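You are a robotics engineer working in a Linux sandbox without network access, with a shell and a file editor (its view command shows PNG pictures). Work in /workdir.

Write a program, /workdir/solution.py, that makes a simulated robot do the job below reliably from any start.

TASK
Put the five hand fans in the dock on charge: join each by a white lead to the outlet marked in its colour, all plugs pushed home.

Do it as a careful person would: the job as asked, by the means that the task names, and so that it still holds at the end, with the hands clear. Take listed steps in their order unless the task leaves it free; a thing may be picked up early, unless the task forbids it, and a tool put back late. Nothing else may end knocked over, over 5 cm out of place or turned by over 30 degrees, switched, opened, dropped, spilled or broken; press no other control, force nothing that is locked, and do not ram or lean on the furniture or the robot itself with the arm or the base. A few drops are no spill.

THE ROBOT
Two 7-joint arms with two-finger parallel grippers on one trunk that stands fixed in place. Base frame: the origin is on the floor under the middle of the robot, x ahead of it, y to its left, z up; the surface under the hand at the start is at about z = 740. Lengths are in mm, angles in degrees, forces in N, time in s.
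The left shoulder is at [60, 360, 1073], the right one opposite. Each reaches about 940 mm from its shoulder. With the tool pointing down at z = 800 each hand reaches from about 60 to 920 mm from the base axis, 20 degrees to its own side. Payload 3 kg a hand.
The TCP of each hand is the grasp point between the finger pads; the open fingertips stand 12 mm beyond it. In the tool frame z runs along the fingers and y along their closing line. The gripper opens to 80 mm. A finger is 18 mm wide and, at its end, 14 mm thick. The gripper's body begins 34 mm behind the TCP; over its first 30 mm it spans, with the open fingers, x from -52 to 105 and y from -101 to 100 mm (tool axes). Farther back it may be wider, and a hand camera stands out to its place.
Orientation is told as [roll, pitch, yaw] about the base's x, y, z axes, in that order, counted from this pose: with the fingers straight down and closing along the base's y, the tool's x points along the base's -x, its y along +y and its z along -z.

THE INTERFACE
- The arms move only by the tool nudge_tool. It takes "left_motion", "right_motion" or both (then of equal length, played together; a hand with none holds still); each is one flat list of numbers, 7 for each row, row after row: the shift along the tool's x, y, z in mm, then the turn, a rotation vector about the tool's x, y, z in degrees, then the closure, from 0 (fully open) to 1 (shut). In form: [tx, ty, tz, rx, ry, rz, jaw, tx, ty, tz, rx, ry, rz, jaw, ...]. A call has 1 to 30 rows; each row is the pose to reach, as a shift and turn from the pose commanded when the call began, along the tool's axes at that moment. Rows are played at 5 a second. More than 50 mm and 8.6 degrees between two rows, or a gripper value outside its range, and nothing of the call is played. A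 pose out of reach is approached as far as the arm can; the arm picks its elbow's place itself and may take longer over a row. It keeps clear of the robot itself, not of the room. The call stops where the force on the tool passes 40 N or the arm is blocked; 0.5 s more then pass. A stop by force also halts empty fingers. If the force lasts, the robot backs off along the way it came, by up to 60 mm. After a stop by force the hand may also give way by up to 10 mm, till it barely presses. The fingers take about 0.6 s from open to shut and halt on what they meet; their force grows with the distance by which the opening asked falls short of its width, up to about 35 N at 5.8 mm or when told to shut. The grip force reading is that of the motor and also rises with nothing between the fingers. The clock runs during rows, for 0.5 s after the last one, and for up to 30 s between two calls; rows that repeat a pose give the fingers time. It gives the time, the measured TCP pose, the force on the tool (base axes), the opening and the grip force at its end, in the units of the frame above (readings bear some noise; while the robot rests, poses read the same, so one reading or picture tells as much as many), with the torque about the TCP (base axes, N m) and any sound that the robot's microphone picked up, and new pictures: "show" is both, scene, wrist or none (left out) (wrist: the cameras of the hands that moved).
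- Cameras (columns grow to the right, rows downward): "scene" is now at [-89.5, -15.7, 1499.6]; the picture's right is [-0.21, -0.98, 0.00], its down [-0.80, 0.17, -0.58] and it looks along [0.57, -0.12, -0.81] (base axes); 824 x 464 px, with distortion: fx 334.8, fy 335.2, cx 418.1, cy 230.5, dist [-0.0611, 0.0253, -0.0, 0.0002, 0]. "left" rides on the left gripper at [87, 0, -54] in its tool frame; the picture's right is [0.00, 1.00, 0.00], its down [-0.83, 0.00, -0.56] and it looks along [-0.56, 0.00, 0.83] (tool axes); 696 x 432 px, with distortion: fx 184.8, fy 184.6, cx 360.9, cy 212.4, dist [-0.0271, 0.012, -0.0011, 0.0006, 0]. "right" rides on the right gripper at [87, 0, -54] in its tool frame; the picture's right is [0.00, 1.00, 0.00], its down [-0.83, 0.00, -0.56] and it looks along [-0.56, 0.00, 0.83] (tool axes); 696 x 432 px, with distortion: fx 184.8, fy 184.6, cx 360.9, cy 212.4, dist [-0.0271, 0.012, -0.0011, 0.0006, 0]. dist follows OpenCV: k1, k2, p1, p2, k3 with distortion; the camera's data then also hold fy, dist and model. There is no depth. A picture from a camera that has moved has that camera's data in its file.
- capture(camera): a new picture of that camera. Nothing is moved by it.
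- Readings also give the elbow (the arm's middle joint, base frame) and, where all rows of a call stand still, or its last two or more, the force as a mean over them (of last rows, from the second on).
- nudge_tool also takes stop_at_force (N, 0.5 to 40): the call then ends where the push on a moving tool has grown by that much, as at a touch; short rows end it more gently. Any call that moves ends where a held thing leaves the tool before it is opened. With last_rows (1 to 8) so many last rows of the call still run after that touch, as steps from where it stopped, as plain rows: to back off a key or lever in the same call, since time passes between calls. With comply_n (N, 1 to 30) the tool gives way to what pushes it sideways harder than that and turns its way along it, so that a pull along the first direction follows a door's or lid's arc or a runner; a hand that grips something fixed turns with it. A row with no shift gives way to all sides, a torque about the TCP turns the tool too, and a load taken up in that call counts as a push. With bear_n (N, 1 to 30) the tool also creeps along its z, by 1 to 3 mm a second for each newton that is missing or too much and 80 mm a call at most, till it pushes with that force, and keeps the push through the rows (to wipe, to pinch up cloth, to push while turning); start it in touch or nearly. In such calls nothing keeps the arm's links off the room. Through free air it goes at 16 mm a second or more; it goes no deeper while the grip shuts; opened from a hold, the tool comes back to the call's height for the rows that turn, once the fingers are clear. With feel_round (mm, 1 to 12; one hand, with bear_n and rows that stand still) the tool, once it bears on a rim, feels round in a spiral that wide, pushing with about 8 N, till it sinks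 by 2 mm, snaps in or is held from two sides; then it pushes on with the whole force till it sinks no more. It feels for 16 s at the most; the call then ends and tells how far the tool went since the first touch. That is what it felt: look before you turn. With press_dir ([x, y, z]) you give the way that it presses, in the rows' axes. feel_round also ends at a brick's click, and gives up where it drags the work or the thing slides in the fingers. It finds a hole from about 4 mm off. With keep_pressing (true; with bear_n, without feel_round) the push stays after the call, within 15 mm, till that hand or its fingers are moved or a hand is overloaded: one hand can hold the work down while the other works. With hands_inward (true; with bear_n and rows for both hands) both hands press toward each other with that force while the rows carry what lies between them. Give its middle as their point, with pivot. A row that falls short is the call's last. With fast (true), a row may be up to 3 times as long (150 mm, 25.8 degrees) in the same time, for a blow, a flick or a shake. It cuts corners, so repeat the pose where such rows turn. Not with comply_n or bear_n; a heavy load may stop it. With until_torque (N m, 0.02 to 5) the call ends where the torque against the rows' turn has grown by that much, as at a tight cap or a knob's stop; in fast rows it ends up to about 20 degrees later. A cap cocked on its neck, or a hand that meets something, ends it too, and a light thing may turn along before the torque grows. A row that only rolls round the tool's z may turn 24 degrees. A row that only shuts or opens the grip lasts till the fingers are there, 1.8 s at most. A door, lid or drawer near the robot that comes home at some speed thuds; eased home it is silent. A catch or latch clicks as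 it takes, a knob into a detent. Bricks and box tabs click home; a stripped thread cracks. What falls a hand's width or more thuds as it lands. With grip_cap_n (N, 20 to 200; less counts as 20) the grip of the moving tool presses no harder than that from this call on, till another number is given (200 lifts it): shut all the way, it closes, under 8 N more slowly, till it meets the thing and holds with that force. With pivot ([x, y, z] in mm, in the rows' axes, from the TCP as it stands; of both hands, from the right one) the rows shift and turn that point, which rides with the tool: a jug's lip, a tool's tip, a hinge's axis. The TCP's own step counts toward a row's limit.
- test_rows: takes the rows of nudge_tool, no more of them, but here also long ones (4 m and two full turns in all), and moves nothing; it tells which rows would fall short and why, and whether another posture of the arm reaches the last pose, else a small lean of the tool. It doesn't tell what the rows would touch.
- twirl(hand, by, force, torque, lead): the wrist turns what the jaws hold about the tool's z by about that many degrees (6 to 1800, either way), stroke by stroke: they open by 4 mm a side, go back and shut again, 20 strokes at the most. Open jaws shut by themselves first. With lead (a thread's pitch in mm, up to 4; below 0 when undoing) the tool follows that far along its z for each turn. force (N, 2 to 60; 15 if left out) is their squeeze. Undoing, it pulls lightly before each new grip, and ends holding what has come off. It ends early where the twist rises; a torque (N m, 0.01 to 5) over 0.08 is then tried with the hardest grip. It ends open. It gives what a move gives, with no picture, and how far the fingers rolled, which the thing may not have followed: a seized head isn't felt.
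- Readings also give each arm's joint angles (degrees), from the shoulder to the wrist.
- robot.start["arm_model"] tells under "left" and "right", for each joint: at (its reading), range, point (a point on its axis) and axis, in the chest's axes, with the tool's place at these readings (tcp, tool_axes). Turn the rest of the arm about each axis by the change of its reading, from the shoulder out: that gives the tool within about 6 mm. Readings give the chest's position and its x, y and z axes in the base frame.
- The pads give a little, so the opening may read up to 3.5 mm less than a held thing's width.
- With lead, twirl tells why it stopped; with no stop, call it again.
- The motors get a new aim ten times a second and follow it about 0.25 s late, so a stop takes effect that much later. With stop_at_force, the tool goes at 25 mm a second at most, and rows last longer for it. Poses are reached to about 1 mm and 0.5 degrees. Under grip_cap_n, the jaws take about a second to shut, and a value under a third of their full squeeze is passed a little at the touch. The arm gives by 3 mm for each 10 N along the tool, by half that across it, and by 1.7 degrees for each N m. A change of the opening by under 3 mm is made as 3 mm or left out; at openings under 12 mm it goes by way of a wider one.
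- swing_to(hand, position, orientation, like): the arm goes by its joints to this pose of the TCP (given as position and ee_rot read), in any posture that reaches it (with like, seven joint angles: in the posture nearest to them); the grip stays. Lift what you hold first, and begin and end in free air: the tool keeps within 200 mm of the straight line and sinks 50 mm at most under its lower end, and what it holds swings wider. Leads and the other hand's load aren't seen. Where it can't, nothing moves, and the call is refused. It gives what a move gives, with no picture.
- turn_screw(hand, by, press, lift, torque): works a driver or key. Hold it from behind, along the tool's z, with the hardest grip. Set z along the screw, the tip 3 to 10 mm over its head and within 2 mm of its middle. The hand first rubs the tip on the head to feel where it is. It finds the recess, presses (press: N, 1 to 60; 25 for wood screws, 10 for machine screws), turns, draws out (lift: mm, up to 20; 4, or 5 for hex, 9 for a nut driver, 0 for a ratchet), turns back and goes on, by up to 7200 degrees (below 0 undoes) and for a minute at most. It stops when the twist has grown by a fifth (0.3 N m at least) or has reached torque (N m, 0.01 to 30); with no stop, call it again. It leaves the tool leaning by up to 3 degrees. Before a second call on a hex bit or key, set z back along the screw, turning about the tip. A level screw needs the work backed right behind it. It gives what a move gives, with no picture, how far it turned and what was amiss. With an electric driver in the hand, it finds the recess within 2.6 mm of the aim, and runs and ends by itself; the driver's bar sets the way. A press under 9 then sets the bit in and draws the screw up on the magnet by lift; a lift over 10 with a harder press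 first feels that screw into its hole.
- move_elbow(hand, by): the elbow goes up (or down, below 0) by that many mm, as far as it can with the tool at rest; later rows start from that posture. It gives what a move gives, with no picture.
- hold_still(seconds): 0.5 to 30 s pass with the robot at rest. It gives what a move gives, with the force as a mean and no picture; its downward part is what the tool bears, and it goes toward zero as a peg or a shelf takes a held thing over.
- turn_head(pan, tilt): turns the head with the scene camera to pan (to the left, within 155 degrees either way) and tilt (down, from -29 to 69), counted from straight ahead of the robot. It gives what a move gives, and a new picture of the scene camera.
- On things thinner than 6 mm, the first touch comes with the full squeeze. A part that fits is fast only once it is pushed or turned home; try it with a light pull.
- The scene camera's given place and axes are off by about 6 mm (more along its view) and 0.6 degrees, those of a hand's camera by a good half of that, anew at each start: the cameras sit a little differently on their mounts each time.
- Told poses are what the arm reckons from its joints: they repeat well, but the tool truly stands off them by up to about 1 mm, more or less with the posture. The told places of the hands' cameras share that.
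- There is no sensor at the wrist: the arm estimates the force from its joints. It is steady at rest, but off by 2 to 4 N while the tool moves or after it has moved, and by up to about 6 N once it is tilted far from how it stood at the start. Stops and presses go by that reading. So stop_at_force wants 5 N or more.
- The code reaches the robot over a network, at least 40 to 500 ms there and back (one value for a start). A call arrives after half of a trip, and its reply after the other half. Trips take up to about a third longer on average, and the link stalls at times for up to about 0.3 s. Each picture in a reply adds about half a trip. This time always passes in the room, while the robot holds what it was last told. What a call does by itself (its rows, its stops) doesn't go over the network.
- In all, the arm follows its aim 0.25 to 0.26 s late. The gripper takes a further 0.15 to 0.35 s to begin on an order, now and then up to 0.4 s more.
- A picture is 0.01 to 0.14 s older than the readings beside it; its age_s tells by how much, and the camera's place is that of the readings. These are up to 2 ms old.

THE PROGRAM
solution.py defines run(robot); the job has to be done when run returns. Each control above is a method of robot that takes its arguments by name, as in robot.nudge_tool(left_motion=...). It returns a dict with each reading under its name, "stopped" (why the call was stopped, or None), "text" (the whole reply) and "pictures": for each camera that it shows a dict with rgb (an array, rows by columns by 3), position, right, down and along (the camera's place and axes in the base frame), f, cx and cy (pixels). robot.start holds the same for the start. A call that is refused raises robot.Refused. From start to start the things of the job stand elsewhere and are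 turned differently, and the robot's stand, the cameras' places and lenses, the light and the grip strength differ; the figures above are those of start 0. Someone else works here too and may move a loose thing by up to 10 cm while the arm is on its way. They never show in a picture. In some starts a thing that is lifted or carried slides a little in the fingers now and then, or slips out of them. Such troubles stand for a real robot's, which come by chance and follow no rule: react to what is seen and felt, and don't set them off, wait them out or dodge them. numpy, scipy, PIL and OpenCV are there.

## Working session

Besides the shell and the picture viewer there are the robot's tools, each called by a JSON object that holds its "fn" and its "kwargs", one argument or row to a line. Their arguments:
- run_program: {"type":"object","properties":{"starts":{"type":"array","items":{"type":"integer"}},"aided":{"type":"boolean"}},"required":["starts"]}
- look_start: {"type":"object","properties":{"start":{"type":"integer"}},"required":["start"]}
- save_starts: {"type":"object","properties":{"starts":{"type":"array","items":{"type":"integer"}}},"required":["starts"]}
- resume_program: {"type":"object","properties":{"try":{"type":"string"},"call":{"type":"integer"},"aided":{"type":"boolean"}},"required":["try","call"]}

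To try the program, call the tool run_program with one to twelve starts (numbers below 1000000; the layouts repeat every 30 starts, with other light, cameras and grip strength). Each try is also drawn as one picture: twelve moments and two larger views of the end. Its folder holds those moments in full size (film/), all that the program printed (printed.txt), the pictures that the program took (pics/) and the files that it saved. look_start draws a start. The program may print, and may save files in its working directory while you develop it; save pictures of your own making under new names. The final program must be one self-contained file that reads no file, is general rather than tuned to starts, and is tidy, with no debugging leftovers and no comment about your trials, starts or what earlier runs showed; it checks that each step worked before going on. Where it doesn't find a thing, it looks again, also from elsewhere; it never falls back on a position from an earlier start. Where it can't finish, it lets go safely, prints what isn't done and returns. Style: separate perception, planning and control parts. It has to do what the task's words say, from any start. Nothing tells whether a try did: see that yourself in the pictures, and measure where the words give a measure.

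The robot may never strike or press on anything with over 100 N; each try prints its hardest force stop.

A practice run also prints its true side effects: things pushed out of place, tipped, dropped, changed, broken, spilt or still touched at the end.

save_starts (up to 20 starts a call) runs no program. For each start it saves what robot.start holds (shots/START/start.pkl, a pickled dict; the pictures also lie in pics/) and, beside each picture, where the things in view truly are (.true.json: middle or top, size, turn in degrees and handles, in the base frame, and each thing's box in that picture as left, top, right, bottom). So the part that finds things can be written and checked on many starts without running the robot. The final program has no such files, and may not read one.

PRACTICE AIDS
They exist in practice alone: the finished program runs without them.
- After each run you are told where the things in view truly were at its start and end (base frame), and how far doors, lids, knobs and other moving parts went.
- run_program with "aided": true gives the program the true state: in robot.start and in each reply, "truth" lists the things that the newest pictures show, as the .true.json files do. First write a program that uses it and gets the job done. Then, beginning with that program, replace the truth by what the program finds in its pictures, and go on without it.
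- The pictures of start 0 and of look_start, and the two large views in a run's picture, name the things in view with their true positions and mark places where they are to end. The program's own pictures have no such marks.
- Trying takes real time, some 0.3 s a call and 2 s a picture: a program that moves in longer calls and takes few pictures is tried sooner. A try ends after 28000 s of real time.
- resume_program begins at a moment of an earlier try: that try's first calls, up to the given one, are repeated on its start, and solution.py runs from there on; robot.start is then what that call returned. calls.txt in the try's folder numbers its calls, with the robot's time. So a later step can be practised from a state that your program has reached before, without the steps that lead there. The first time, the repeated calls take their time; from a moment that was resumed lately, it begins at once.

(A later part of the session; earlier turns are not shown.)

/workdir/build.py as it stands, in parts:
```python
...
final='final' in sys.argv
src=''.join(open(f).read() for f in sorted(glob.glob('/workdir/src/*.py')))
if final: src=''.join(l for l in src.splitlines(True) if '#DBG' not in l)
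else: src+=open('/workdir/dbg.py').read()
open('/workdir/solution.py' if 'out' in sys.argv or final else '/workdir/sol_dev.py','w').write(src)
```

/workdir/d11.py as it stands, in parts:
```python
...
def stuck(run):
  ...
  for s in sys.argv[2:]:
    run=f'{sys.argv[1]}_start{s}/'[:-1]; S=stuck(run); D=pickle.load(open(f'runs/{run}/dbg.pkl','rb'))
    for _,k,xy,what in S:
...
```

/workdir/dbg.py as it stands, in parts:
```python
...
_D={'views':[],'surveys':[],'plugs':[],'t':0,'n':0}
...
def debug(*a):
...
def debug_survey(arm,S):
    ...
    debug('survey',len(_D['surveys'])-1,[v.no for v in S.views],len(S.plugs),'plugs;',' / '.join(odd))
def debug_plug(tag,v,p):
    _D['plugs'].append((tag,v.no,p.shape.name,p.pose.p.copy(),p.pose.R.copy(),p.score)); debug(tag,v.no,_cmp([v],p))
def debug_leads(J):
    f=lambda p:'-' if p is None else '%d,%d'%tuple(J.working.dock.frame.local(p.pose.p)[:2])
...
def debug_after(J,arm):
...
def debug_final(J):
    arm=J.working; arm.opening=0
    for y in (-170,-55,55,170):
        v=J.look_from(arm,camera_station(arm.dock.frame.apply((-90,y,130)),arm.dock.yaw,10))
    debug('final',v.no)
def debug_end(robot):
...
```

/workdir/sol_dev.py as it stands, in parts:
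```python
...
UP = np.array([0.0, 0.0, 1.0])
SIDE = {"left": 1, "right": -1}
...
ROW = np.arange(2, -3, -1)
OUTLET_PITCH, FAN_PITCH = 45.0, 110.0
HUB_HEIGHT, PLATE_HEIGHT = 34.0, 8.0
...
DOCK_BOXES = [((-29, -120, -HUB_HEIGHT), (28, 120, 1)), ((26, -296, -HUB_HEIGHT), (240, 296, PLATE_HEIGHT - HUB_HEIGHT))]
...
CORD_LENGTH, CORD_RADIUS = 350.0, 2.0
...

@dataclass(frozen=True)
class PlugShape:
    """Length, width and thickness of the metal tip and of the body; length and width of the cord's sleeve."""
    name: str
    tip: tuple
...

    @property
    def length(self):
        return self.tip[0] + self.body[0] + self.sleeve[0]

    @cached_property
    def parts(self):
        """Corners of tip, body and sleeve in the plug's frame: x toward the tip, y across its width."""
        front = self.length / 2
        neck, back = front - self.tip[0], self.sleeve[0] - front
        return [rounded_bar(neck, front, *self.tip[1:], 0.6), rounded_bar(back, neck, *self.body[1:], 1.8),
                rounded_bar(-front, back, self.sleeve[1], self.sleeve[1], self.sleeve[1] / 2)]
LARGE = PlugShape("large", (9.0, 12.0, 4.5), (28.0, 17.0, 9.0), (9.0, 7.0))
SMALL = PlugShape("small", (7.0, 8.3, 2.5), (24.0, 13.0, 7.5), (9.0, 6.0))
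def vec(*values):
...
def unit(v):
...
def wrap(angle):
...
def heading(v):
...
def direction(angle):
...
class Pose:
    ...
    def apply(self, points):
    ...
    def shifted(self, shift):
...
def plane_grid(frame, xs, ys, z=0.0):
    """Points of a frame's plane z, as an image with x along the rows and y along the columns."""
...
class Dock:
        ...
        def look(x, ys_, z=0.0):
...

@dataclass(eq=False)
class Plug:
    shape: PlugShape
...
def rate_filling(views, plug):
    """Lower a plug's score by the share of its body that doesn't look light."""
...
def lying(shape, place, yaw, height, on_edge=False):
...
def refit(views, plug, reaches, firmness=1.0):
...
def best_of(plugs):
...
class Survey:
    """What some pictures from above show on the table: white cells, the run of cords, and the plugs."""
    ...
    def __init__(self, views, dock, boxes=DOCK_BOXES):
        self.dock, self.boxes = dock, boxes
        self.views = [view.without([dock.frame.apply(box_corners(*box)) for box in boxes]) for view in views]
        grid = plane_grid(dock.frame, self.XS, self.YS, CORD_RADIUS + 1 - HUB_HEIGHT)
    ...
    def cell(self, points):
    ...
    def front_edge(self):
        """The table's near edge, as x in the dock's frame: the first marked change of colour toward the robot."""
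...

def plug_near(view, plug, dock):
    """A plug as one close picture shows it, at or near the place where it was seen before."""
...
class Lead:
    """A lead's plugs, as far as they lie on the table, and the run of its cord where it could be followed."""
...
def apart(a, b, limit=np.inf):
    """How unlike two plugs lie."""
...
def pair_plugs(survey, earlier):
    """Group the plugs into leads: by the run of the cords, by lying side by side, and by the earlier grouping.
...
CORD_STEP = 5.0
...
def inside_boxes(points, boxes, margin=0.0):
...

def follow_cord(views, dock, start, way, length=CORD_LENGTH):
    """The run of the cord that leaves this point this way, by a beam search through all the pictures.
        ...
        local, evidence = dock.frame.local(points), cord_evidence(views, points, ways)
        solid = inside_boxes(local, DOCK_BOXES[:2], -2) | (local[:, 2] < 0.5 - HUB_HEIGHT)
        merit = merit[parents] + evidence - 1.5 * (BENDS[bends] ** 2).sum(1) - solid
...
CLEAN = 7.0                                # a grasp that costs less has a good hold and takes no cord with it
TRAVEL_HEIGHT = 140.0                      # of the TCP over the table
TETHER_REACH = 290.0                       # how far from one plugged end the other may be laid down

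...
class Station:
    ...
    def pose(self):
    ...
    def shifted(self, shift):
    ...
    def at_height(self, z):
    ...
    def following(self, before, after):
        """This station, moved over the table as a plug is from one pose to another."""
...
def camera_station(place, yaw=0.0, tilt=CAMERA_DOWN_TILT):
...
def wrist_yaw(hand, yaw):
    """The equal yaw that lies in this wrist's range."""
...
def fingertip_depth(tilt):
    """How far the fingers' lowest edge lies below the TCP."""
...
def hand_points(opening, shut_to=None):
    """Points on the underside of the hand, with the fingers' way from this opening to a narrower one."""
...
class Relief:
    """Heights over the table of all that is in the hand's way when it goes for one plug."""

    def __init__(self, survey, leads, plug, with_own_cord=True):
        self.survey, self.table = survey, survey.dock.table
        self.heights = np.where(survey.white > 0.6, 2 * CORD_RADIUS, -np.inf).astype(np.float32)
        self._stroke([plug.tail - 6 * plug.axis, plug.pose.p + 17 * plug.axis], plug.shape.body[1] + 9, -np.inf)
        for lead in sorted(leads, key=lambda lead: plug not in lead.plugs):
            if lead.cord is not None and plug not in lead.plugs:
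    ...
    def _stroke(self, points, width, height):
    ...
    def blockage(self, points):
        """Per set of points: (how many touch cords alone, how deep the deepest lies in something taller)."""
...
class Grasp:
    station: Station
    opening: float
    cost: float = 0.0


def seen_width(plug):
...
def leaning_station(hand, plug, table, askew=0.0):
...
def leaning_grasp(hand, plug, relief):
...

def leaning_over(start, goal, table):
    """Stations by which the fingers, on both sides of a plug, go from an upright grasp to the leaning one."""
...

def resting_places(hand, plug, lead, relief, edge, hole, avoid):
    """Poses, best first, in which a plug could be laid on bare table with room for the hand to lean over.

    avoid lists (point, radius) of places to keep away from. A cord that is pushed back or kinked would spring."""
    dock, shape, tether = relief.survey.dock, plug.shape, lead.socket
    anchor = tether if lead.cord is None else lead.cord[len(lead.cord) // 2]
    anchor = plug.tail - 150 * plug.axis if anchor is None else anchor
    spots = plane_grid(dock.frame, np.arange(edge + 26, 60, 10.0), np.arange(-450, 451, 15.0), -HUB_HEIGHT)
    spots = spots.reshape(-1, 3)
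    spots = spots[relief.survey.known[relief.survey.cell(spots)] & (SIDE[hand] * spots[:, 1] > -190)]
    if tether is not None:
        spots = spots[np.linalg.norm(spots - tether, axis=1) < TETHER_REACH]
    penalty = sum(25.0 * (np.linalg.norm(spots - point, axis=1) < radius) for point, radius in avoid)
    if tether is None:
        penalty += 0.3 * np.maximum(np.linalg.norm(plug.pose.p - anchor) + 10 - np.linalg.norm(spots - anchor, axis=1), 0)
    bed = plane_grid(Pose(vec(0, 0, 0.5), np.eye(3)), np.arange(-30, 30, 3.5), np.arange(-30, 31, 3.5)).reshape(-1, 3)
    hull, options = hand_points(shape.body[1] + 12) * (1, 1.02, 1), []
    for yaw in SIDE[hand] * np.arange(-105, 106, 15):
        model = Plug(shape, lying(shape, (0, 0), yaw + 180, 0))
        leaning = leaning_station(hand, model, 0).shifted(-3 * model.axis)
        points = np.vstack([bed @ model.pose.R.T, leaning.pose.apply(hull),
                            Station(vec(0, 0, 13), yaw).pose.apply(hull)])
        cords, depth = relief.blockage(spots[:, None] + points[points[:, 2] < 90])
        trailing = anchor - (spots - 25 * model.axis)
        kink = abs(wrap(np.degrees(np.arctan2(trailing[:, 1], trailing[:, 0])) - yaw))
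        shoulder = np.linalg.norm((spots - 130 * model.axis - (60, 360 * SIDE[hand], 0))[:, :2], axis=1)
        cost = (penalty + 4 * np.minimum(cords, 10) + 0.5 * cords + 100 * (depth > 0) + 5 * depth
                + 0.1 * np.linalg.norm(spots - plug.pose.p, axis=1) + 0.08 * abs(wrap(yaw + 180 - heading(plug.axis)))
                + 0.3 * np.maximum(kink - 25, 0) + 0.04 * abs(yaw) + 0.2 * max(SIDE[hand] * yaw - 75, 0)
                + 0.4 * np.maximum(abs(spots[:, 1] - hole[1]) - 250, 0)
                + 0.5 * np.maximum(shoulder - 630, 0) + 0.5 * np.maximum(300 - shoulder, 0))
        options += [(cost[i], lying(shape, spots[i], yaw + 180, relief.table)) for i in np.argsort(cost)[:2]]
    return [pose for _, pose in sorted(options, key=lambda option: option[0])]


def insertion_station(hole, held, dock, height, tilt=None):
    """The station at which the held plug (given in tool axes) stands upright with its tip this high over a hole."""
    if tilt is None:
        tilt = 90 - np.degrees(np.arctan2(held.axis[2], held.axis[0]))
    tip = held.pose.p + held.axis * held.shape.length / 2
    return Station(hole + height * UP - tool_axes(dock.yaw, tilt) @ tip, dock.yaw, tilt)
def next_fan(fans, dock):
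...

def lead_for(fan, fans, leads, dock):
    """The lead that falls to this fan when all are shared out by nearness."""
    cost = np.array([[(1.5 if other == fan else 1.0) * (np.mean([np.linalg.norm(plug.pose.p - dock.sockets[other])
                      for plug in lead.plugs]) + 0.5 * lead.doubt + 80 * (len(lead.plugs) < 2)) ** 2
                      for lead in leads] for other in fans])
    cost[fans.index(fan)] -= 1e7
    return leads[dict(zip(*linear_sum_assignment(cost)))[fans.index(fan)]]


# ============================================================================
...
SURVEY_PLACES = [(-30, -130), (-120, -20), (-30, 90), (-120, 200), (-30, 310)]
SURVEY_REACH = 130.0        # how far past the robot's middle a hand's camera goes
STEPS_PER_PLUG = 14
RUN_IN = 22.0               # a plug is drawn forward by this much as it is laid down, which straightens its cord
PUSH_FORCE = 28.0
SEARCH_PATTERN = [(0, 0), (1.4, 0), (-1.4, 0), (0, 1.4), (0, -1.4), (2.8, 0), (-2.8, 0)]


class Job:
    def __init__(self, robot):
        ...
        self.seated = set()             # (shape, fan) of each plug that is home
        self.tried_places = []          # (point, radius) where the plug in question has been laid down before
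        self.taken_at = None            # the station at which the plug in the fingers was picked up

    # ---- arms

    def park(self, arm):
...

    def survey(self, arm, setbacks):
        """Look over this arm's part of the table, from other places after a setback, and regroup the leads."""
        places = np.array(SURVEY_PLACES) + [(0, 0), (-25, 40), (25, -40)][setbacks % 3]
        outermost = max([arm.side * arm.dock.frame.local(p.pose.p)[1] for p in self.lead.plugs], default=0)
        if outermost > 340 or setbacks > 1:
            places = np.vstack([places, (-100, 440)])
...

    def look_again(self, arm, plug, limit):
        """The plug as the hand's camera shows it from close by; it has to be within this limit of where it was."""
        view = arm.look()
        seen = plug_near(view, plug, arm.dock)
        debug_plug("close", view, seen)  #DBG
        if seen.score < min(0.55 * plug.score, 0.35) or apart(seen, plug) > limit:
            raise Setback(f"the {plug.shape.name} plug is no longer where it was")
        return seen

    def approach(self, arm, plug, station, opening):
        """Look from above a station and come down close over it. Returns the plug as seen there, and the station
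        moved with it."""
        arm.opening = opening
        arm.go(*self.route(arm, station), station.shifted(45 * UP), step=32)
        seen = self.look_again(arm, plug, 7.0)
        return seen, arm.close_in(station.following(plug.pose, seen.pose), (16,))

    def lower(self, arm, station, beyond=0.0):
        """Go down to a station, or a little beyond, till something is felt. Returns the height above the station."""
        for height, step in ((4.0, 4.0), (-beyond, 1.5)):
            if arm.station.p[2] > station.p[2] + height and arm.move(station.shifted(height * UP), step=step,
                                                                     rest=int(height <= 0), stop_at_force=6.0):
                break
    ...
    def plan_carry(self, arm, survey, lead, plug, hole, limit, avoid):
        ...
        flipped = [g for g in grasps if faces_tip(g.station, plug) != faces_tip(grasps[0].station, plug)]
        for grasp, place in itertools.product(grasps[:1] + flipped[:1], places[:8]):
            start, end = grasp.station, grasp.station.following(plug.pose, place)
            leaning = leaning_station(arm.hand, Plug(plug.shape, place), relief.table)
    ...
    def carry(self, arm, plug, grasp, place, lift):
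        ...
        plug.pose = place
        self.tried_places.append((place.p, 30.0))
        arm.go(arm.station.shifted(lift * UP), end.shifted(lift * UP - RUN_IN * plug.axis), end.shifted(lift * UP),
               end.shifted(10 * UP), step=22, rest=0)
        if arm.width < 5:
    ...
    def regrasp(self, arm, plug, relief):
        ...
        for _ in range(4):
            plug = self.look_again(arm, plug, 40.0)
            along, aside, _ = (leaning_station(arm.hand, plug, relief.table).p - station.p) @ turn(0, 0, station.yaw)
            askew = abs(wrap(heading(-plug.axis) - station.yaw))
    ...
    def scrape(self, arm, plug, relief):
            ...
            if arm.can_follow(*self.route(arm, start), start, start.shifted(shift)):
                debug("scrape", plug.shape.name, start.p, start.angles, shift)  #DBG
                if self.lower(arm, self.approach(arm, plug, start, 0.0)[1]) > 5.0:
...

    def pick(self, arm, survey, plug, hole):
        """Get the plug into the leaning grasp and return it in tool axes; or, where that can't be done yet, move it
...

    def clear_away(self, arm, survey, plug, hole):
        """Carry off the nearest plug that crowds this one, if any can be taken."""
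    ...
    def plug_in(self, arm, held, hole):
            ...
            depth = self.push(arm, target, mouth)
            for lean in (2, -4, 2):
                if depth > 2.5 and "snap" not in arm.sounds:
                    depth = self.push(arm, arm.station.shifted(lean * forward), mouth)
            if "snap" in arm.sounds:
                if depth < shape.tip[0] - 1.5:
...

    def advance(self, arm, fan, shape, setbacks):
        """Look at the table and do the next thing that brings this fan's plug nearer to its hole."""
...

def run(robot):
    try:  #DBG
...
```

View /workdir/v/m.png

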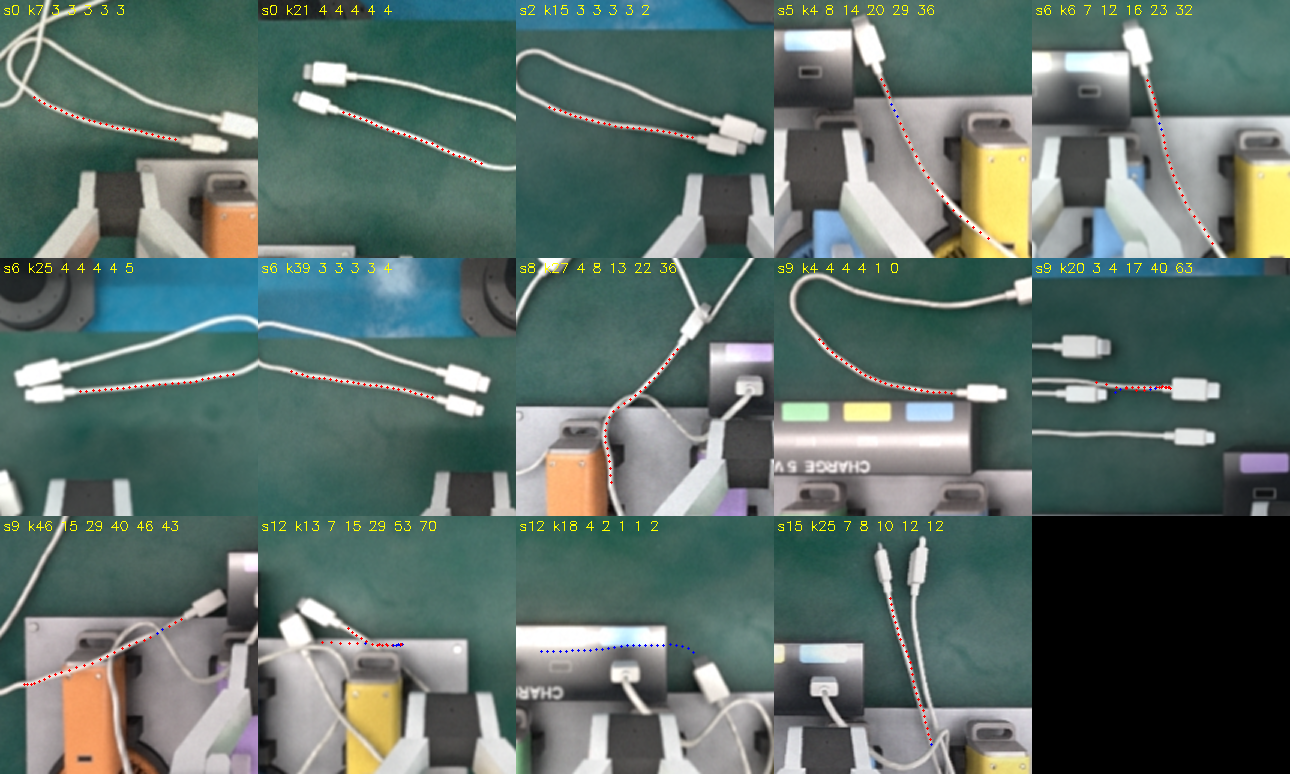

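```bash
cd /workdir && cat > ed.py <<'E'
def sub(f,a,b,n=1):
    f='/workdir/src/'+f+'.py'; s=open(f).read(); assert s.count(a)>=1,(f,a[:60]); open(f,'w').write(s.replace(a,b) if n==0 else s.replace(a,b,n))
def between(f,a,b,new):
    f='/workdir/src/'+f+'.py'; s=open(f).read(); i=s.index(a); j=s.index(b,i) if b else len(s); open(f,'w').write(s[:i]+new+s[j:])
E
python3 - <<'E'
from ed import *
# ---------- perception
sub('e_trail','''def follow_cord(views, dock, start, way, length=CORD_LENGTH):''','''def follow_cord(views, dock, edge, start, way, length):''')
sub('e_trail','''solid = inside_boxes(local, DOCK_BOXES[:2], -2) | (local[:, 2] < 0.5 - HUB_HEIGHT)''',
 '''solid = inside_boxes(local, DOCK_BOXES[:2], -2) | (local[:, 2] < 0.5 - HUB_HEIGHT) & (local[:, 0] > edge)''')
sub('e_table','''    @property
    def plugs(self):
        return [plug for plug in (self.small, self.large) if plug]
''','''    @property
    def plugs(self):
        return [plug for plug in (self.small, self.large) if plug]

    @property
    def middle(self):
        if self.cord is not None:
            return self.cord.mean(0)
        return np.mean([plug.tail - 60 * plug.axis for plug in self.plugs], axis=0)
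''')
between('e_table','def plug_near(','@dataclass(eq=False)\nclass Lead','''def plug_at(view, plug):
    """A plug as one close picture shows it where it was seen before, or None if it isn't there."""
    seen = best_of(refit([view], Plug(plug.shape, plug.pose.shifted(shift * plug.axis)), (4, 3, 2, 1.5))
                   for shift in (0, -3, 3))
    if seen.score > 0.5 and apart(seen, plug) < 6:
        return seen
    return plug if rate_filling([view], Plug(plug.shape, plug.pose, 1.0)).score > 0.55 else None


def plug_near(view, plug, dock):
    """A plug that may have slid and swung a little since it was laid down flat, or None."""
    found = [refit([view], Plug(plug.shape, plug.pose.shifted(shift * plug.axis)), (4, 3, 2, 1.5))
             for shift in (0, -4, 4, -8, 8)]
    if best_of(found).score < 0.7:
        found += [other for other in Survey([view], dock).plugs if other.shape is plug.shape and apart(other, plug) < 35]
    return best_of(found) if best_of(found).score > 0.35 else None


''')
# ---------- planning
sub('f_plan','TETHER_REACH = 290.0 ','TETHER_REACH = 278.0 ')
sub('f_plan','''

@dataclass
class Station:''','''
SAFE_X = -95.0                             # a large plug that lies nearer to the dock would be dragged against it


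@dataclass
class Station:''')
sub('f_plan','''    """Heights over the table of all that is in the hand's way when it goes for one plug."""

    def __init__(self, survey, leads, plug, with_own_cord=True):''','''    """Heights over the table of all that is in the hand's way when it goes for one plug, or for a cord."""

    def __init__(self, survey, leads, plug=None, with_own_cord=True):''')
sub('f_plan','''        self._stroke([plug.tail - 6 * plug.axis, plug.pose.p + 17 * plug.axis], plug.shape.body[1] + 9, -np.inf)
''','''        if plug:
            self._stroke([plug.tail - 6 * plug.axis, plug.pose.p + 17 * plug.axis], plug.shape.body[1] + 9, -np.inf)
''')
sub('f_plan','''    opening: float
    cost: float = 0.0
''','''    opening: float
    cost: float = 0.0
    slack: float = 0.0      # for a grasp on a cord, how much of it lies between the fingers and the plug
''')
sub('f_plan','''def leaning_over(''','''def cord_grasps(hand, cord, evidence, relief, edge):
    """Grasps from above on a cord, given from its plug on, that have room and take nothing else; best first."""
    grasps, local = [], relief.survey.dock.frame.local(cord)
    for k in range(1, len(cord) - 2):
        way, height = unit(cord[k + 2] - cord[k - 1]), cord[k, 2] - relief.table
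        if evidence[max(k - 2, 0):k + 3].mean() < 0.55 or abs(way[2]) > 0.9 or local[k, 0] < edge + 14:
            continue
        for swing, overlap, opening in itertools.product((0, -25, 25, 180, 155, 205), (9, 4.5, 0.5), (22, 13)):
            tips = max(height - overlap, 0.0) if height > 7 else 0.0
            station = Station(vec(*cord[k, :2], relief.table + tips + fingertip_depth(0)),
                              wrist_yaw(hand, heading(way) + swing))
            cords, depth = relief.blockage(station.pose.apply(hand_points(opening, 8.0)))
            if depth == 0 and cords < 3:
                cost = (0.1 * k * CORD_STEP + 0.1 * abs(wrap(2 * swing)) + 0.02 * abs(station.yaw) + 2 * cords
                        + 0.7 * (9 - overlap) + 3 * (opening < 20) * (1 + (height > 7)) + 4 * (local[k, 0] > 10))
                grasps.append(Grasp(station, opening, cost, (k + 1) * CORD_STEP))
    return sorted(grasps, key=lambda grasp: grasp.cost)


def hauling_way(hand, grasp, plug, way, place, relief, tether):
    """Stations by which a plug is lifted on its cord, which runs this way in the fingers, and laid down at a place.

    None if the cord's other end would be pulled."""
    start, axis, hang = grasp.station, place.R[:, 0], grasp.slack + plug.shape.length
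    yaw = start.yaw + np.clip(wrap(heading(-axis) - heading(way)), -70, 70)
    yaw = yaw if wrist_yaw(hand, yaw) == yaw else start.yaw
    tip = vec(*(place.p + axis * plug.shape.length / 2)[:2], relief.table + fingertip_depth(0))
    below = np.vstack([np.linspace(a, b, 30) for a, b in ((plug.pose.p, start.p), (start.p, tip))])
    height = min(hang, 130.0) + max(relief.blockage(np.column_stack([below[:, :2], np.full(60, relief.table)]))[1], 0)
    laying = [Station(tip - back * axis + up * UP, yaw) for back, up in
              ((18, height), (18, 0.8 * min(hang, 130.0)), (0.65 * hang, 0.45 * min(hang, 130.0)), (0.95 * hang, 5.0))]
    for k, station in enumerate(laying):
        depth = relief.blockage(station.pose.apply(hand_points(grasp.opening + 8)))[1]
        laying[k] = station.shifted((depth + 8) * (depth > 0) * UP)
    stations = [start.at_height(max(laying[0].p[2], start.p[2] + 20))] + laying
    if tether is None or all(np.linalg.norm(s.p - tether - 35 * UP) < CORD_LENGTH - 45 - grasp.slack for s in stations):
        return stations
    return None


def leaning_over(''')
between('f_plan','def resting_places(','def insertion_station(','''def resting_places(hand, plug, lead, relief, edge, hole, avoid):
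    """(cost, pose), best first, in which a plug could be laid on bare table with room for the hand to lean over.

    avoid lists (point, radius) of places to keep away from. A cord that is pushed back, kinked or turned far would
    spring or twist."""
    dock, shape, tether = relief.survey.dock, plug.shape, lead.socket
    anchor = tether if lead.cord is None else lead.cord[len(lead.cord) // 2]
    anchor = plug.tail - 150 * plug.axis if anchor is None else anchor
    spots = plane_grid(dock.frame, np.arange(edge + 26, 60, 10.0), np.arange(-450, 451, 15.0), -HUB_HEIGHT)
    spots = spots.reshape(-1, 3)
    spots = spots[relief.survey.known[relief.survey.cell(spots)] & (SIDE[hand] * spots[:, 1] > -270)]
    if tether is not None:
        spots = spots[np.linalg.norm(spots - tether, axis=1) < TETHER_REACH]
    distance = np.linalg.norm(spots - plug.pose.p, axis=1)
    penalty = (0.1 * distance + 0.3 * np.maximum(distance - 150, 0) + 0.4 * np.maximum(abs(spots - hole)[:, 1] - 250, 0)
               + sum(20.0 * (np.linalg.norm(spots - point, axis=1) < radius) for point, radius in avoid))
    if tether is None:
        penalty += 0.25 * np.maximum(np.linalg.norm(plug.pose.p - anchor) - np.linalg.norm(spots - anchor, axis=1), 0)
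        penalty += (shape is LARGE) * np.maximum(dock.frame.local(spots)[:, 0] - SAFE_X + 25, 0)
    bed = plane_grid(Pose(vec(0, 0, 0.5), np.eye(3)), np.arange(-30, 30, 3.5), np.arange(-30, 31, 3.5)).reshape(-1, 3)
    hull, options = hand_points(shape.body[1] + 12) * (1, 1.02, 1), []
    for yaw in SIDE[hand] * np.arange(-105, 106, 15):
        model = Plug(shape, lying(shape, (0, 0), yaw + 180, 0))
        leaning = leaning_station(hand, model, 0).shifted(-3 * model.axis)
        points = np.vstack([bed @ model.pose.R.T, leaning.pose.apply(hull),
                            Station(vec(0, 0, 13), yaw).pose.apply(hull)])
        cords, depth = relief.blockage(spots[:, None] + points[points[:, 2] < 90])
        trailing = anchor - (spots - 25 * model.axis)
        kink = abs(wrap(np.degrees(np.arctan2(trailing[:, 1], trailing[:, 0])) - yaw))
        swing = abs(wrap(yaw + 180 - heading(plug.axis)))
        shoulder = np.linalg.norm((spots - 130 * model.axis - (60, 360 * SIDE[hand], 0))[:, :2], axis=1)
        cost = (penalty + 4 * np.minimum(cords, 10) + 0.5 * cords + 100 * (depth > 0) + 5 * depth
                + 0.08 * swing + 0.5 * max(swing - 50, 0) + 0.3 * np.maximum(kink - 25, 0)
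                + 0.03 * abs(yaw) + 0.2 * max(SIDE[hand] * yaw - 75, 0)
                + 0.5 * np.maximum(shoulder - 630, 0) + 0.5 * np.maximum(300 - shoulder, 0))
        options += [(cost[i], lying(shape, spots[i], yaw + 180, relief.table)) for i in np.argsort(cost)[:2]]
    return sorted(options, key=lambda option: option[0])


''')
between('f_plan','def lead_for(',None,'''def lead_for(fan, fans, leads, dock):
    """Of the leads that fall to this fan's side when all are shared out along the row, the one farthest in front."""
    places = dock.frame.local([lead.middle for lead in leads])
    doubts = [(lead.doubt + 150 * (len(lead.plugs) < 2)) ** 2 for lead in leads]
    cost = (places[:, 1] - FAN_PITCH * ROW[fans, None]) ** 2 + doubts
    cost[fans.index(fan)] -= 1e7
    shares = [j for i, j in zip(*linear_sum_assignment(cost)) if np.sign(ROW[fans[i]]) == np.sign(ROW[fan])]
    return leads[min(shares, key=lambda j: dock.frame.local([plug.pose.p for plug in leads[j].plugs])[:, 0].mean())]
''')
# ---------- job
between('h_job','    def look_again(','    def lower(','''    def approach(self, arm, plug, station, opening):
        """Look from above a station and come down close over it. Returns the plug as seen there, and the station
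        moved with it."""
        arm.opening = opening
        arm.go(*self.route(arm, station), station.shifted(45 * UP), step=32)
        view = arm.look()
        seen = plug_at(view, plug)
        debug_plug("close", view, seen)  #DBG
        if not seen:
            raise Setback(f"the {plug.shape.name} plug is no longer where it was")
        return seen, arm.close_in(station.following(plug.pose, seen.pose), (16,))

''')
sub('h_job','''            plug = self.look_again(arm, plug, 40.0)
''','''            view = arm.look()
            plug = plug_near(view, plug, arm.dock)
            debug_plug("caged", view, plug)  #DBG
            if not plug or plug.roll > 25:
                break
''')
sub('h_job','''        for grasp, place in itertools.product(grasps[:1] + flipped[:1], places[:8]):
''','''        places = [place for cost, place in places[:8] if cost < places[0][0] + 40 + 20 * self.setbacks]
        for grasp, place in itertools.product(grasps[:1] + flipped[:1], places):
''')
between('h_job','    def pick(','    def clear_away(','''    def cord_of(self, arm, survey, shape):
        """The plug in question, and its cord in space from there on, with the evidence for each point.

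        The cord is followed from the other end if the plug isn't in sight."""
        plug, tether, dock = self.lead.plug(shape), self.lead.socket, arm.dock
        if not (self.lead.plugs or tether is not None):
            raise Setback("the lead isn't in sight")
        views = survey.pictures
        if not plug or dock.frame.local(plug.tail)[0] > -45:
            views = views + self.dock_views(arm, self.lead.plugs[0].tail if self.lead.plugs else tether)
        if plug:
            return plug, *follow_cord(views, dock, self.edge, plug.tail, -plug.axis, 150)
        start, way = (tether + 33 * UP, UP) if tether is not None else (self.lead.plugs[0].tail, -self.lead.plugs[0].axis)
        cord, evidence = (part[::-1] for part in follow_cord(views, dock, self.edge, start, way, CORD_LENGTH))
        outward = heading(cord[0] - cord[8])
        plug = Plug(shape, lying(shape, cord[0] + 20 * direction(outward), outward, dock.table))
        return plug, cord[:38], evidence[:38]

    def haul(self, arm, survey, shape, hole):
        """Lift a plug that can't be seen or got at by its cord, and lay it down in the open."""
        plug, cord, evidence = self.cord_of(arm, survey, shape)
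        debug("cord", arm.dock.frame.local(cord[::6]).round().tolist(), evidence.mean())  #DBG
        relief = Relief(survey, self.leads, plug, with_own_cord=False)
        places = resting_places(arm.hand, plug, self.lead, relief, self.edge + 25, hole,
                                self.tried_places + [(plug.pose.p, 40.0)])
        grasps = cord_grasps(arm.hand, cord, evidence, Relief(survey, self.leads), self.edge)
        grasps = [g for g in grasps if all(np.linalg.norm(g.station.p - p) > 12 for p in self.tried_grasps)]
        for grasp, (_, place) in itertools.product(grasps[:40:8], places[:12]):
            k = int(grasp.slack / CORD_STEP)
            way = hauling_way(arm.hand, grasp, plug, cord[k] - cord[k - 2], place, relief, self.lead.socket)
            if way and arm.can_follow(*self.route(arm, grasp.station), grasp.station, *way):
                break
        else:
            return False
        debug("haul", grasp.slack, grasp.cost, grasp.station.p, grasp.station.yaw, place.p, heading(-place.R[:, 0]))  #DBG
        self.tried_grasps.append(grasp.station.p)
        arm.opening = grasp.opening
        arm.go(*self.route(arm, grasp.station), grasp.station.shifted(45 * UP), step=32)
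        self.lower(arm, arm.close_in(grasp.station, (16,)), 2.0)
        width = arm.grip(0.0)
        debug("grip", width)  #DBG
        if not 1.0 < width < 7.5:
            raise Setback("the fingers missed the cord")
        self.tried_places.append((place.p, 30.0))
        arm.move(*way, step=5, stop_at_force=8.0)
        debug_after(self, arm)  #DBG
        self.let_go(arm)
        return True

    def pick(self, arm, survey, plug, hole):
        """Get the plug into the leaning grasp and return it in tool axes; or, where that can't be done yet, move it
        or a plug that is in its way, and return None."""
        relief = Relief(survey, self.leads, plug)
        grasp = leaning_grasp(arm.hand, plug, relief)
        if grasp and self.can_insert(arm, self.route(arm, grasp.station), grasp.station, hole):
            return self.take(arm, *self.approach(arm, plug, grasp.station, grasp.opening))
        may_scrape = self.scrapes_in_a_row < 3
        if plug.roll > 50 and may_scrape and self.scrape(arm, plug, relief):
            return None
        plan = self.plan_carry(arm, survey, self.lead, plug, hole, CLEAN, [])
        if not plan and (may_scrape and self.scrape(arm, plug, relief) or self.clear_away(arm, survey, plug, hole)
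                         or self.haul(arm, survey, plug.shape, hole)):
            return None
        plan = plan or self.plan_carry(arm, survey, self.lead, plug, hole, np.inf, [])
        if not plan:
            raise Setback(f"the {plug.shape.name} plug can't be got at")
        relief = Relief(survey, self.leads, plug, with_own_cord=False)
        flat = self.carry(arm, plug, *plan) and -2.0 < arm.width - plug.shape.body[1] < 1.2
        station = leaning_station(arm.hand, plug, relief.table)
        if flat and faces_tip(arm.station, plug) and self.can_insert(arm, [], station, hole):
            return self.regrasp(arm, plug, relief)
        self.let_go(arm)
        return None

    def make_safe(self, arm, survey, hole):
        """Carry the large plug away from the dock if it lies so near that its cord would drag it into a corner."""
        large = self.lead.large
        if not large or arm.dock.frame.local(large.pose.p)[0] < SAFE_X + 15 or self.safety_moves == 2:
            return False
        avoid = [(plug.pose.p, 60.0) for plug in self.lead.plugs if plug is not large]
        plan = self.plan_carry(arm, survey, self.lead, large, hole, CLEAN, avoid)
        if plan:
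            self.safety_moves += 1
            self.carry(arm, large, *plan)
            self.let_go(arm)
        return bool(plan)

''')
sub('h_job','''                debug("scrape", plug.shape.name''','''                self.scrapes_in_a_row += 1
                debug("scrape", plug.shape.name''')
sub('h_job','''        self.tried_places.append((place.p, 30.0))
        arm.go(arm.station.shifted(lift * UP)''','''        self.tried_places.append((place.p, 30.0))
        self.scrapes_in_a_row = 0
        arm.go(arm.station.shifted(lift * UP)''')
sub('h_job','''        self.tried_places.append((place.p, 30.0))
        arm.move(*way''','''        self.tried_places.append((place.p, 30.0))
        self.scrapes_in_a_row = 0
        arm.move(*way''')
sub('h_job','''            for lean in (2, -4, 2):
                if depth > 2.5 and "snap" not in arm.sounds:
                    depth = self.push(arm, arm.station.shifted(lean * forward), mouth)
''','''            for lean in LEAN_PATTERN:
                if depth > 2.5 and "snap" not in arm.sounds:
                    arm.move(mouth.shifted(dock.frame.R @ (*lean, 0)).at_height(arm.station.p[2]), step=1.0,
                             stop_at_force=12.0)
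                    depth = self.push(arm, arm.station, mouth)
''')
sub('h_job','''(2.8, 0), (-2.8, 0)]
''','''(2.8, 0), (-2.8, 0)]
LEAN_PATTERN = [(0, 0), (-2, 0), (2, 0), (0, 1.5), (0, -1.5), (-4, 0), (4, 0)]
''')
sub('h_job','''    def survey(self, arm, setbacks):''','''    def dock_views(self, arm, place):
        """Pictures of the dock, from above and from the front, round this place in its row."""
        arm.opening = 0.0
        middle = arm.side * max(arm.side * arm.dock.frame.local(place)[1], -60 - arm.side * arm.dock.frame.p[1])
        return [self.look_from(arm, camera_station(arm.dock.frame.apply((x, middle + y, z)), arm.dock.yaw, tilt))
                for x, y, z, tilt in DOCK_VIEWS]

    def survey(self, arm):''')
sub('h_job','''[setbacks % 3]''','''[self.setbacks % 3]''')
sub('h_job','''or setbacks > 1:''','''or self.setbacks > 1:''')
sub('h_job','''SURVEY_REACH = 130.0 ''','''# The camera's place and the tool's tilt.
DOCK_VIEWS = [(-90, -100, 140, 10), (10, -60, 230, -15), (-60, 0, 190, 0), (10, 60, 230, -15), (-90, 100, 140, 10)]
SURVEY_REACH = 130.0 ''')
sub('h_job','''        self.tried_places = []          # (point, radius) where the plug in question has been laid down before
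''','''        self.begin_plug()
''')
sub('h_job','''    # ---- arms
''','''    def begin_plug(self):
        self.setbacks = self.scrapes_in_a_row = self.safety_moves = 0
        self.tried_places = []          # (point, radius) where a plug has been laid down
        self.tried_grasps = []          # where the cord has been reached for

    # ---- arms
''')
between('h_job','    def advance(','def run(robot)','''    def advance(self, arm, fan, shape, stuck):
        """Look at the table and do the next thing that brings this fan's plug nearer to its hole."""
        survey, hole = self.survey(arm), self.hole(arm, shape, fan)
        plug = self.lead.plug(shape)
        if stuck and self.haul(arm, survey, shape, hole) or shape is SMALL and self.make_safe(arm, survey, hole):
            return
        if not plug:
            raise Setback(f"the {shape.name} plug isn't in sight")
        held = self.pick(arm, survey, plug, hole)
        if held:
            self.plug_in(arm, held, hole)
            self.seated.add((shape, fan))

    def hand_for(self, fan, shape, other):
        """The hand on the side of the plug or its fan, or else the other one."""
        plug, dock = self.lead.plug(shape), self.working.dock
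        offset = dock.frame.local(plug.pose.p)[1] if plug else 0.0
        side = offset if abs(offset) > 190 else ROW[fan] or (-plug.axis[1] if plug and shape is SMALL else self.working.side)
        other = other and (not plug or abs(plug.pose.p[1]) < 260)
        return "left" if (side > 0) != other else "right"

    def seat(self, fan, shape):
        self.begin_plug()
        in_a_row = 0
        for _ in range(STEPS_PER_PLUG):
            arm = self.take_over(self.hand_for(fan, shape, self.setbacks % 5 > 2))
            try:
                self.advance(arm, fan, shape, in_a_row >= (2 if self.lead.plug(shape) else 1))
                in_a_row = 0
            except Setback as setback:
                print(f"Trying again: {setback}.")
                self.recover(arm)
                self.setbacks, in_a_row = self.setbacks + 1, in_a_row + 1
            if (shape, fan) in self.seated:
                return True
            if in_a_row == 6:
                break
        return False

    def connect(self, fan):
        dock = self.working.dock
        if (SMALL, fan) in self.seated:
            self.lead = min((lead for lead in self.leads if lead.socket is not None),
                            key=lambda lead: np.linalg.norm(lead.socket - dock.sockets[fan]))
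        else:
            free = [lead for lead in self.leads if lead.socket is None]
            if not free:
                return
            self.lead = lead_for(fan, [k for k in range(len(ROW)) if (SMALL, k) not in self.seated], free, dock)
            if not self.seat(fan, SMALL):
                return
            self.lead.small, self.lead.cord, self.lead.socket = None, None, dock.sockets[fan]
        if self.seat(fan, LARGE):
            self.leads.remove(self.lead)

    def run(self):
        for arm in self.arms.values():
            self.park(arm)
        rough, views = self.find_dock(), []
        for hand in SIDE:
            arm = self.take_over(hand)
            self.measure_dock(arm, rough)
            views += self.survey_views(arm, SURVEY_PLACES[1:])
        survey = Survey(views, arm.dock)
        debug_survey(arm, survey)  #DBG
        self.edge = survey.front_edge()
        self.leads = pair_plugs(survey, [])
        for _ in range(ROUNDS):
            fans = [fan for fan in range(len(ROW)) if (LARGE, fan) not in self.seated]
            while fans:
                fan = next_fan(fans, arm.dock)
                debug("FAN", fan, self.edge)  #DBG
                self.connect(fan)
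                fans.remove(fan)
        debug_final(self)  #DBG
        self.park(self.working)
        _print("seated", len(self.seated), "setbacks", _D["n"])  #DBG


''')
sub('h_job','STEPS_PER_PLUG = 14','ROUNDS = 2\nSTEPS_PER_PLUG = 14')
sub('e_table','''        self.dock, self.boxes = dock, boxes
''','''        self.dock, self.boxes, self.pictures = dock, boxes, views
''')
s=open('/workdir/dbg.py').read()
s=s.replace('def debug_plug(tag,v,p):\n','def debug_plug(tag,v,p):\n    if p is None: return debug(tag,v.no,None)\n')
s=s.replace('''    arm=J.working; arm.opening=0
    for y in (-170,-55,55,170):
        v=J.look_from(arm,camera_station(arm.dock.frame.apply((-90,y,130)),arm.dock.yaw,10))
''','''    arm=J.working; v=J.dock_views(arm,arm.dock.frame.apply((0,110*arm.side,0)))[-1]
''')
s+='''
if __name__!='sol_dev':
    _print=print
    def print(*a): _D['n']+=1; debug('SETBACK',*a)
'''
open('/workdir/dbg.py','w').write(s)
E
cat > d15.py <<'E'
# offline haul plans for stuck states
from d11 import *
ims=[]
for s in sys.argv[2:]:
    run=f'{sys.argv[1]}_start{s}'; D=pickle.load(open(f'runs/{run}/dbg.pkl','rb'))
    for _,k,xy,what in stuck(run):
        if xy is None: continue
        S=survey_of(D,k); F=S.dock.frame; leads=pair_plugs(S,[]); hand=D['views'][D['surveys'][k]['views'][0]]['hand']
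        p=min(S.plugs,key=lambda p:np.linalg.norm(F.local(p.pose.p)[:2]-xy)); P,ev=follow_cord(S.pictures,S.dock,-168,p.tail,-p.axis,150)
        lead=([l for l in leads if p in l.plugs]+[Lead(large=p)])[0]
        if what=='large' and not lead.small: lead.socket=S.dock.sockets[1]
        t=time.time(); G=cord_grasps(hand,P,ev,Relief(S,leads),-168); t=time.time()-t; R=Relief(S,leads,p,False)
        pl=resting_places(hand,p,lead,R,-143,S.dock.sockets[1 if xy[1]>0 else 3],[(p.pose.p,40)])
        if not G: print(s,k,'no grasp'); continue
        g=G[0]; kk=int(g.slack/5); ways=[hauling_way(hand,g,p,P[kk]-P[kk-2],q,R,lead.socket) for _,q in pl[:12]]; i=[w is not None for w in ways].index(True)
        print(s,k,xy,f'{t:.1f}s n{len(G)} slack{g.slack} cost{g.cost:.0f} op{g.opening}',F.local(g.station.p).round(),round(g.station.yaw),'->',i,round(pl[i][0]),F.local(pl[i][1].p)[:2].round(),round(heading(-pl[i][1].R[:,0])),[int(w.p[2]-752) for w in ways[i]])
E
python3 d15.py 024 0 2 5 6 8 9 12 15
```

```text
0 7 [  12. -232.] 0.1s n534 slack55.0 cost7 op22 [  -1. -306.  -22.] 77 -> 0 14 [ -57. -210.] -90 [94, 94, 75, 42, 4]
0 21 [-96. 255.] 0.1s n720 slack15.0 cost2 op22 [-85. 289. -22.] 72 -> 0 7 [-57. 240.] 75 [54, 54, 43, 24, 4]
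2 15 [ -73. -205.] 0.1s n570 slack60.0 cost7 op22 [ -88. -285.  -22.] 82 -> 0 13 [ -37. -225.] -105 [99, 99, 79, 44, 4]
5 4 [-16. 135.] 0.1s n102 slack60.0 cost15 op22 [ 59. 164. -11.] 47 -> 6 26 [-67. 255.] -45 [115, 115, 85, 48, 5]Traceback (most recent call last):
  File "/workdir/d15.py", line 15, in <module>
    g=G[0]; kk=int(g.slack/5); ways=[hauling_way(hand,g,p,P[kk]-P[kk-2],q,R,lead.socket) for _,q in pl[:12]]; i=[w is not None for w in ways].index(True)
                                                                                                                ~~~~~~~~~~~~~~~~~~~~~~~~~~~~~~~~~~~^^^^^^
ValueError: True is not in list
```

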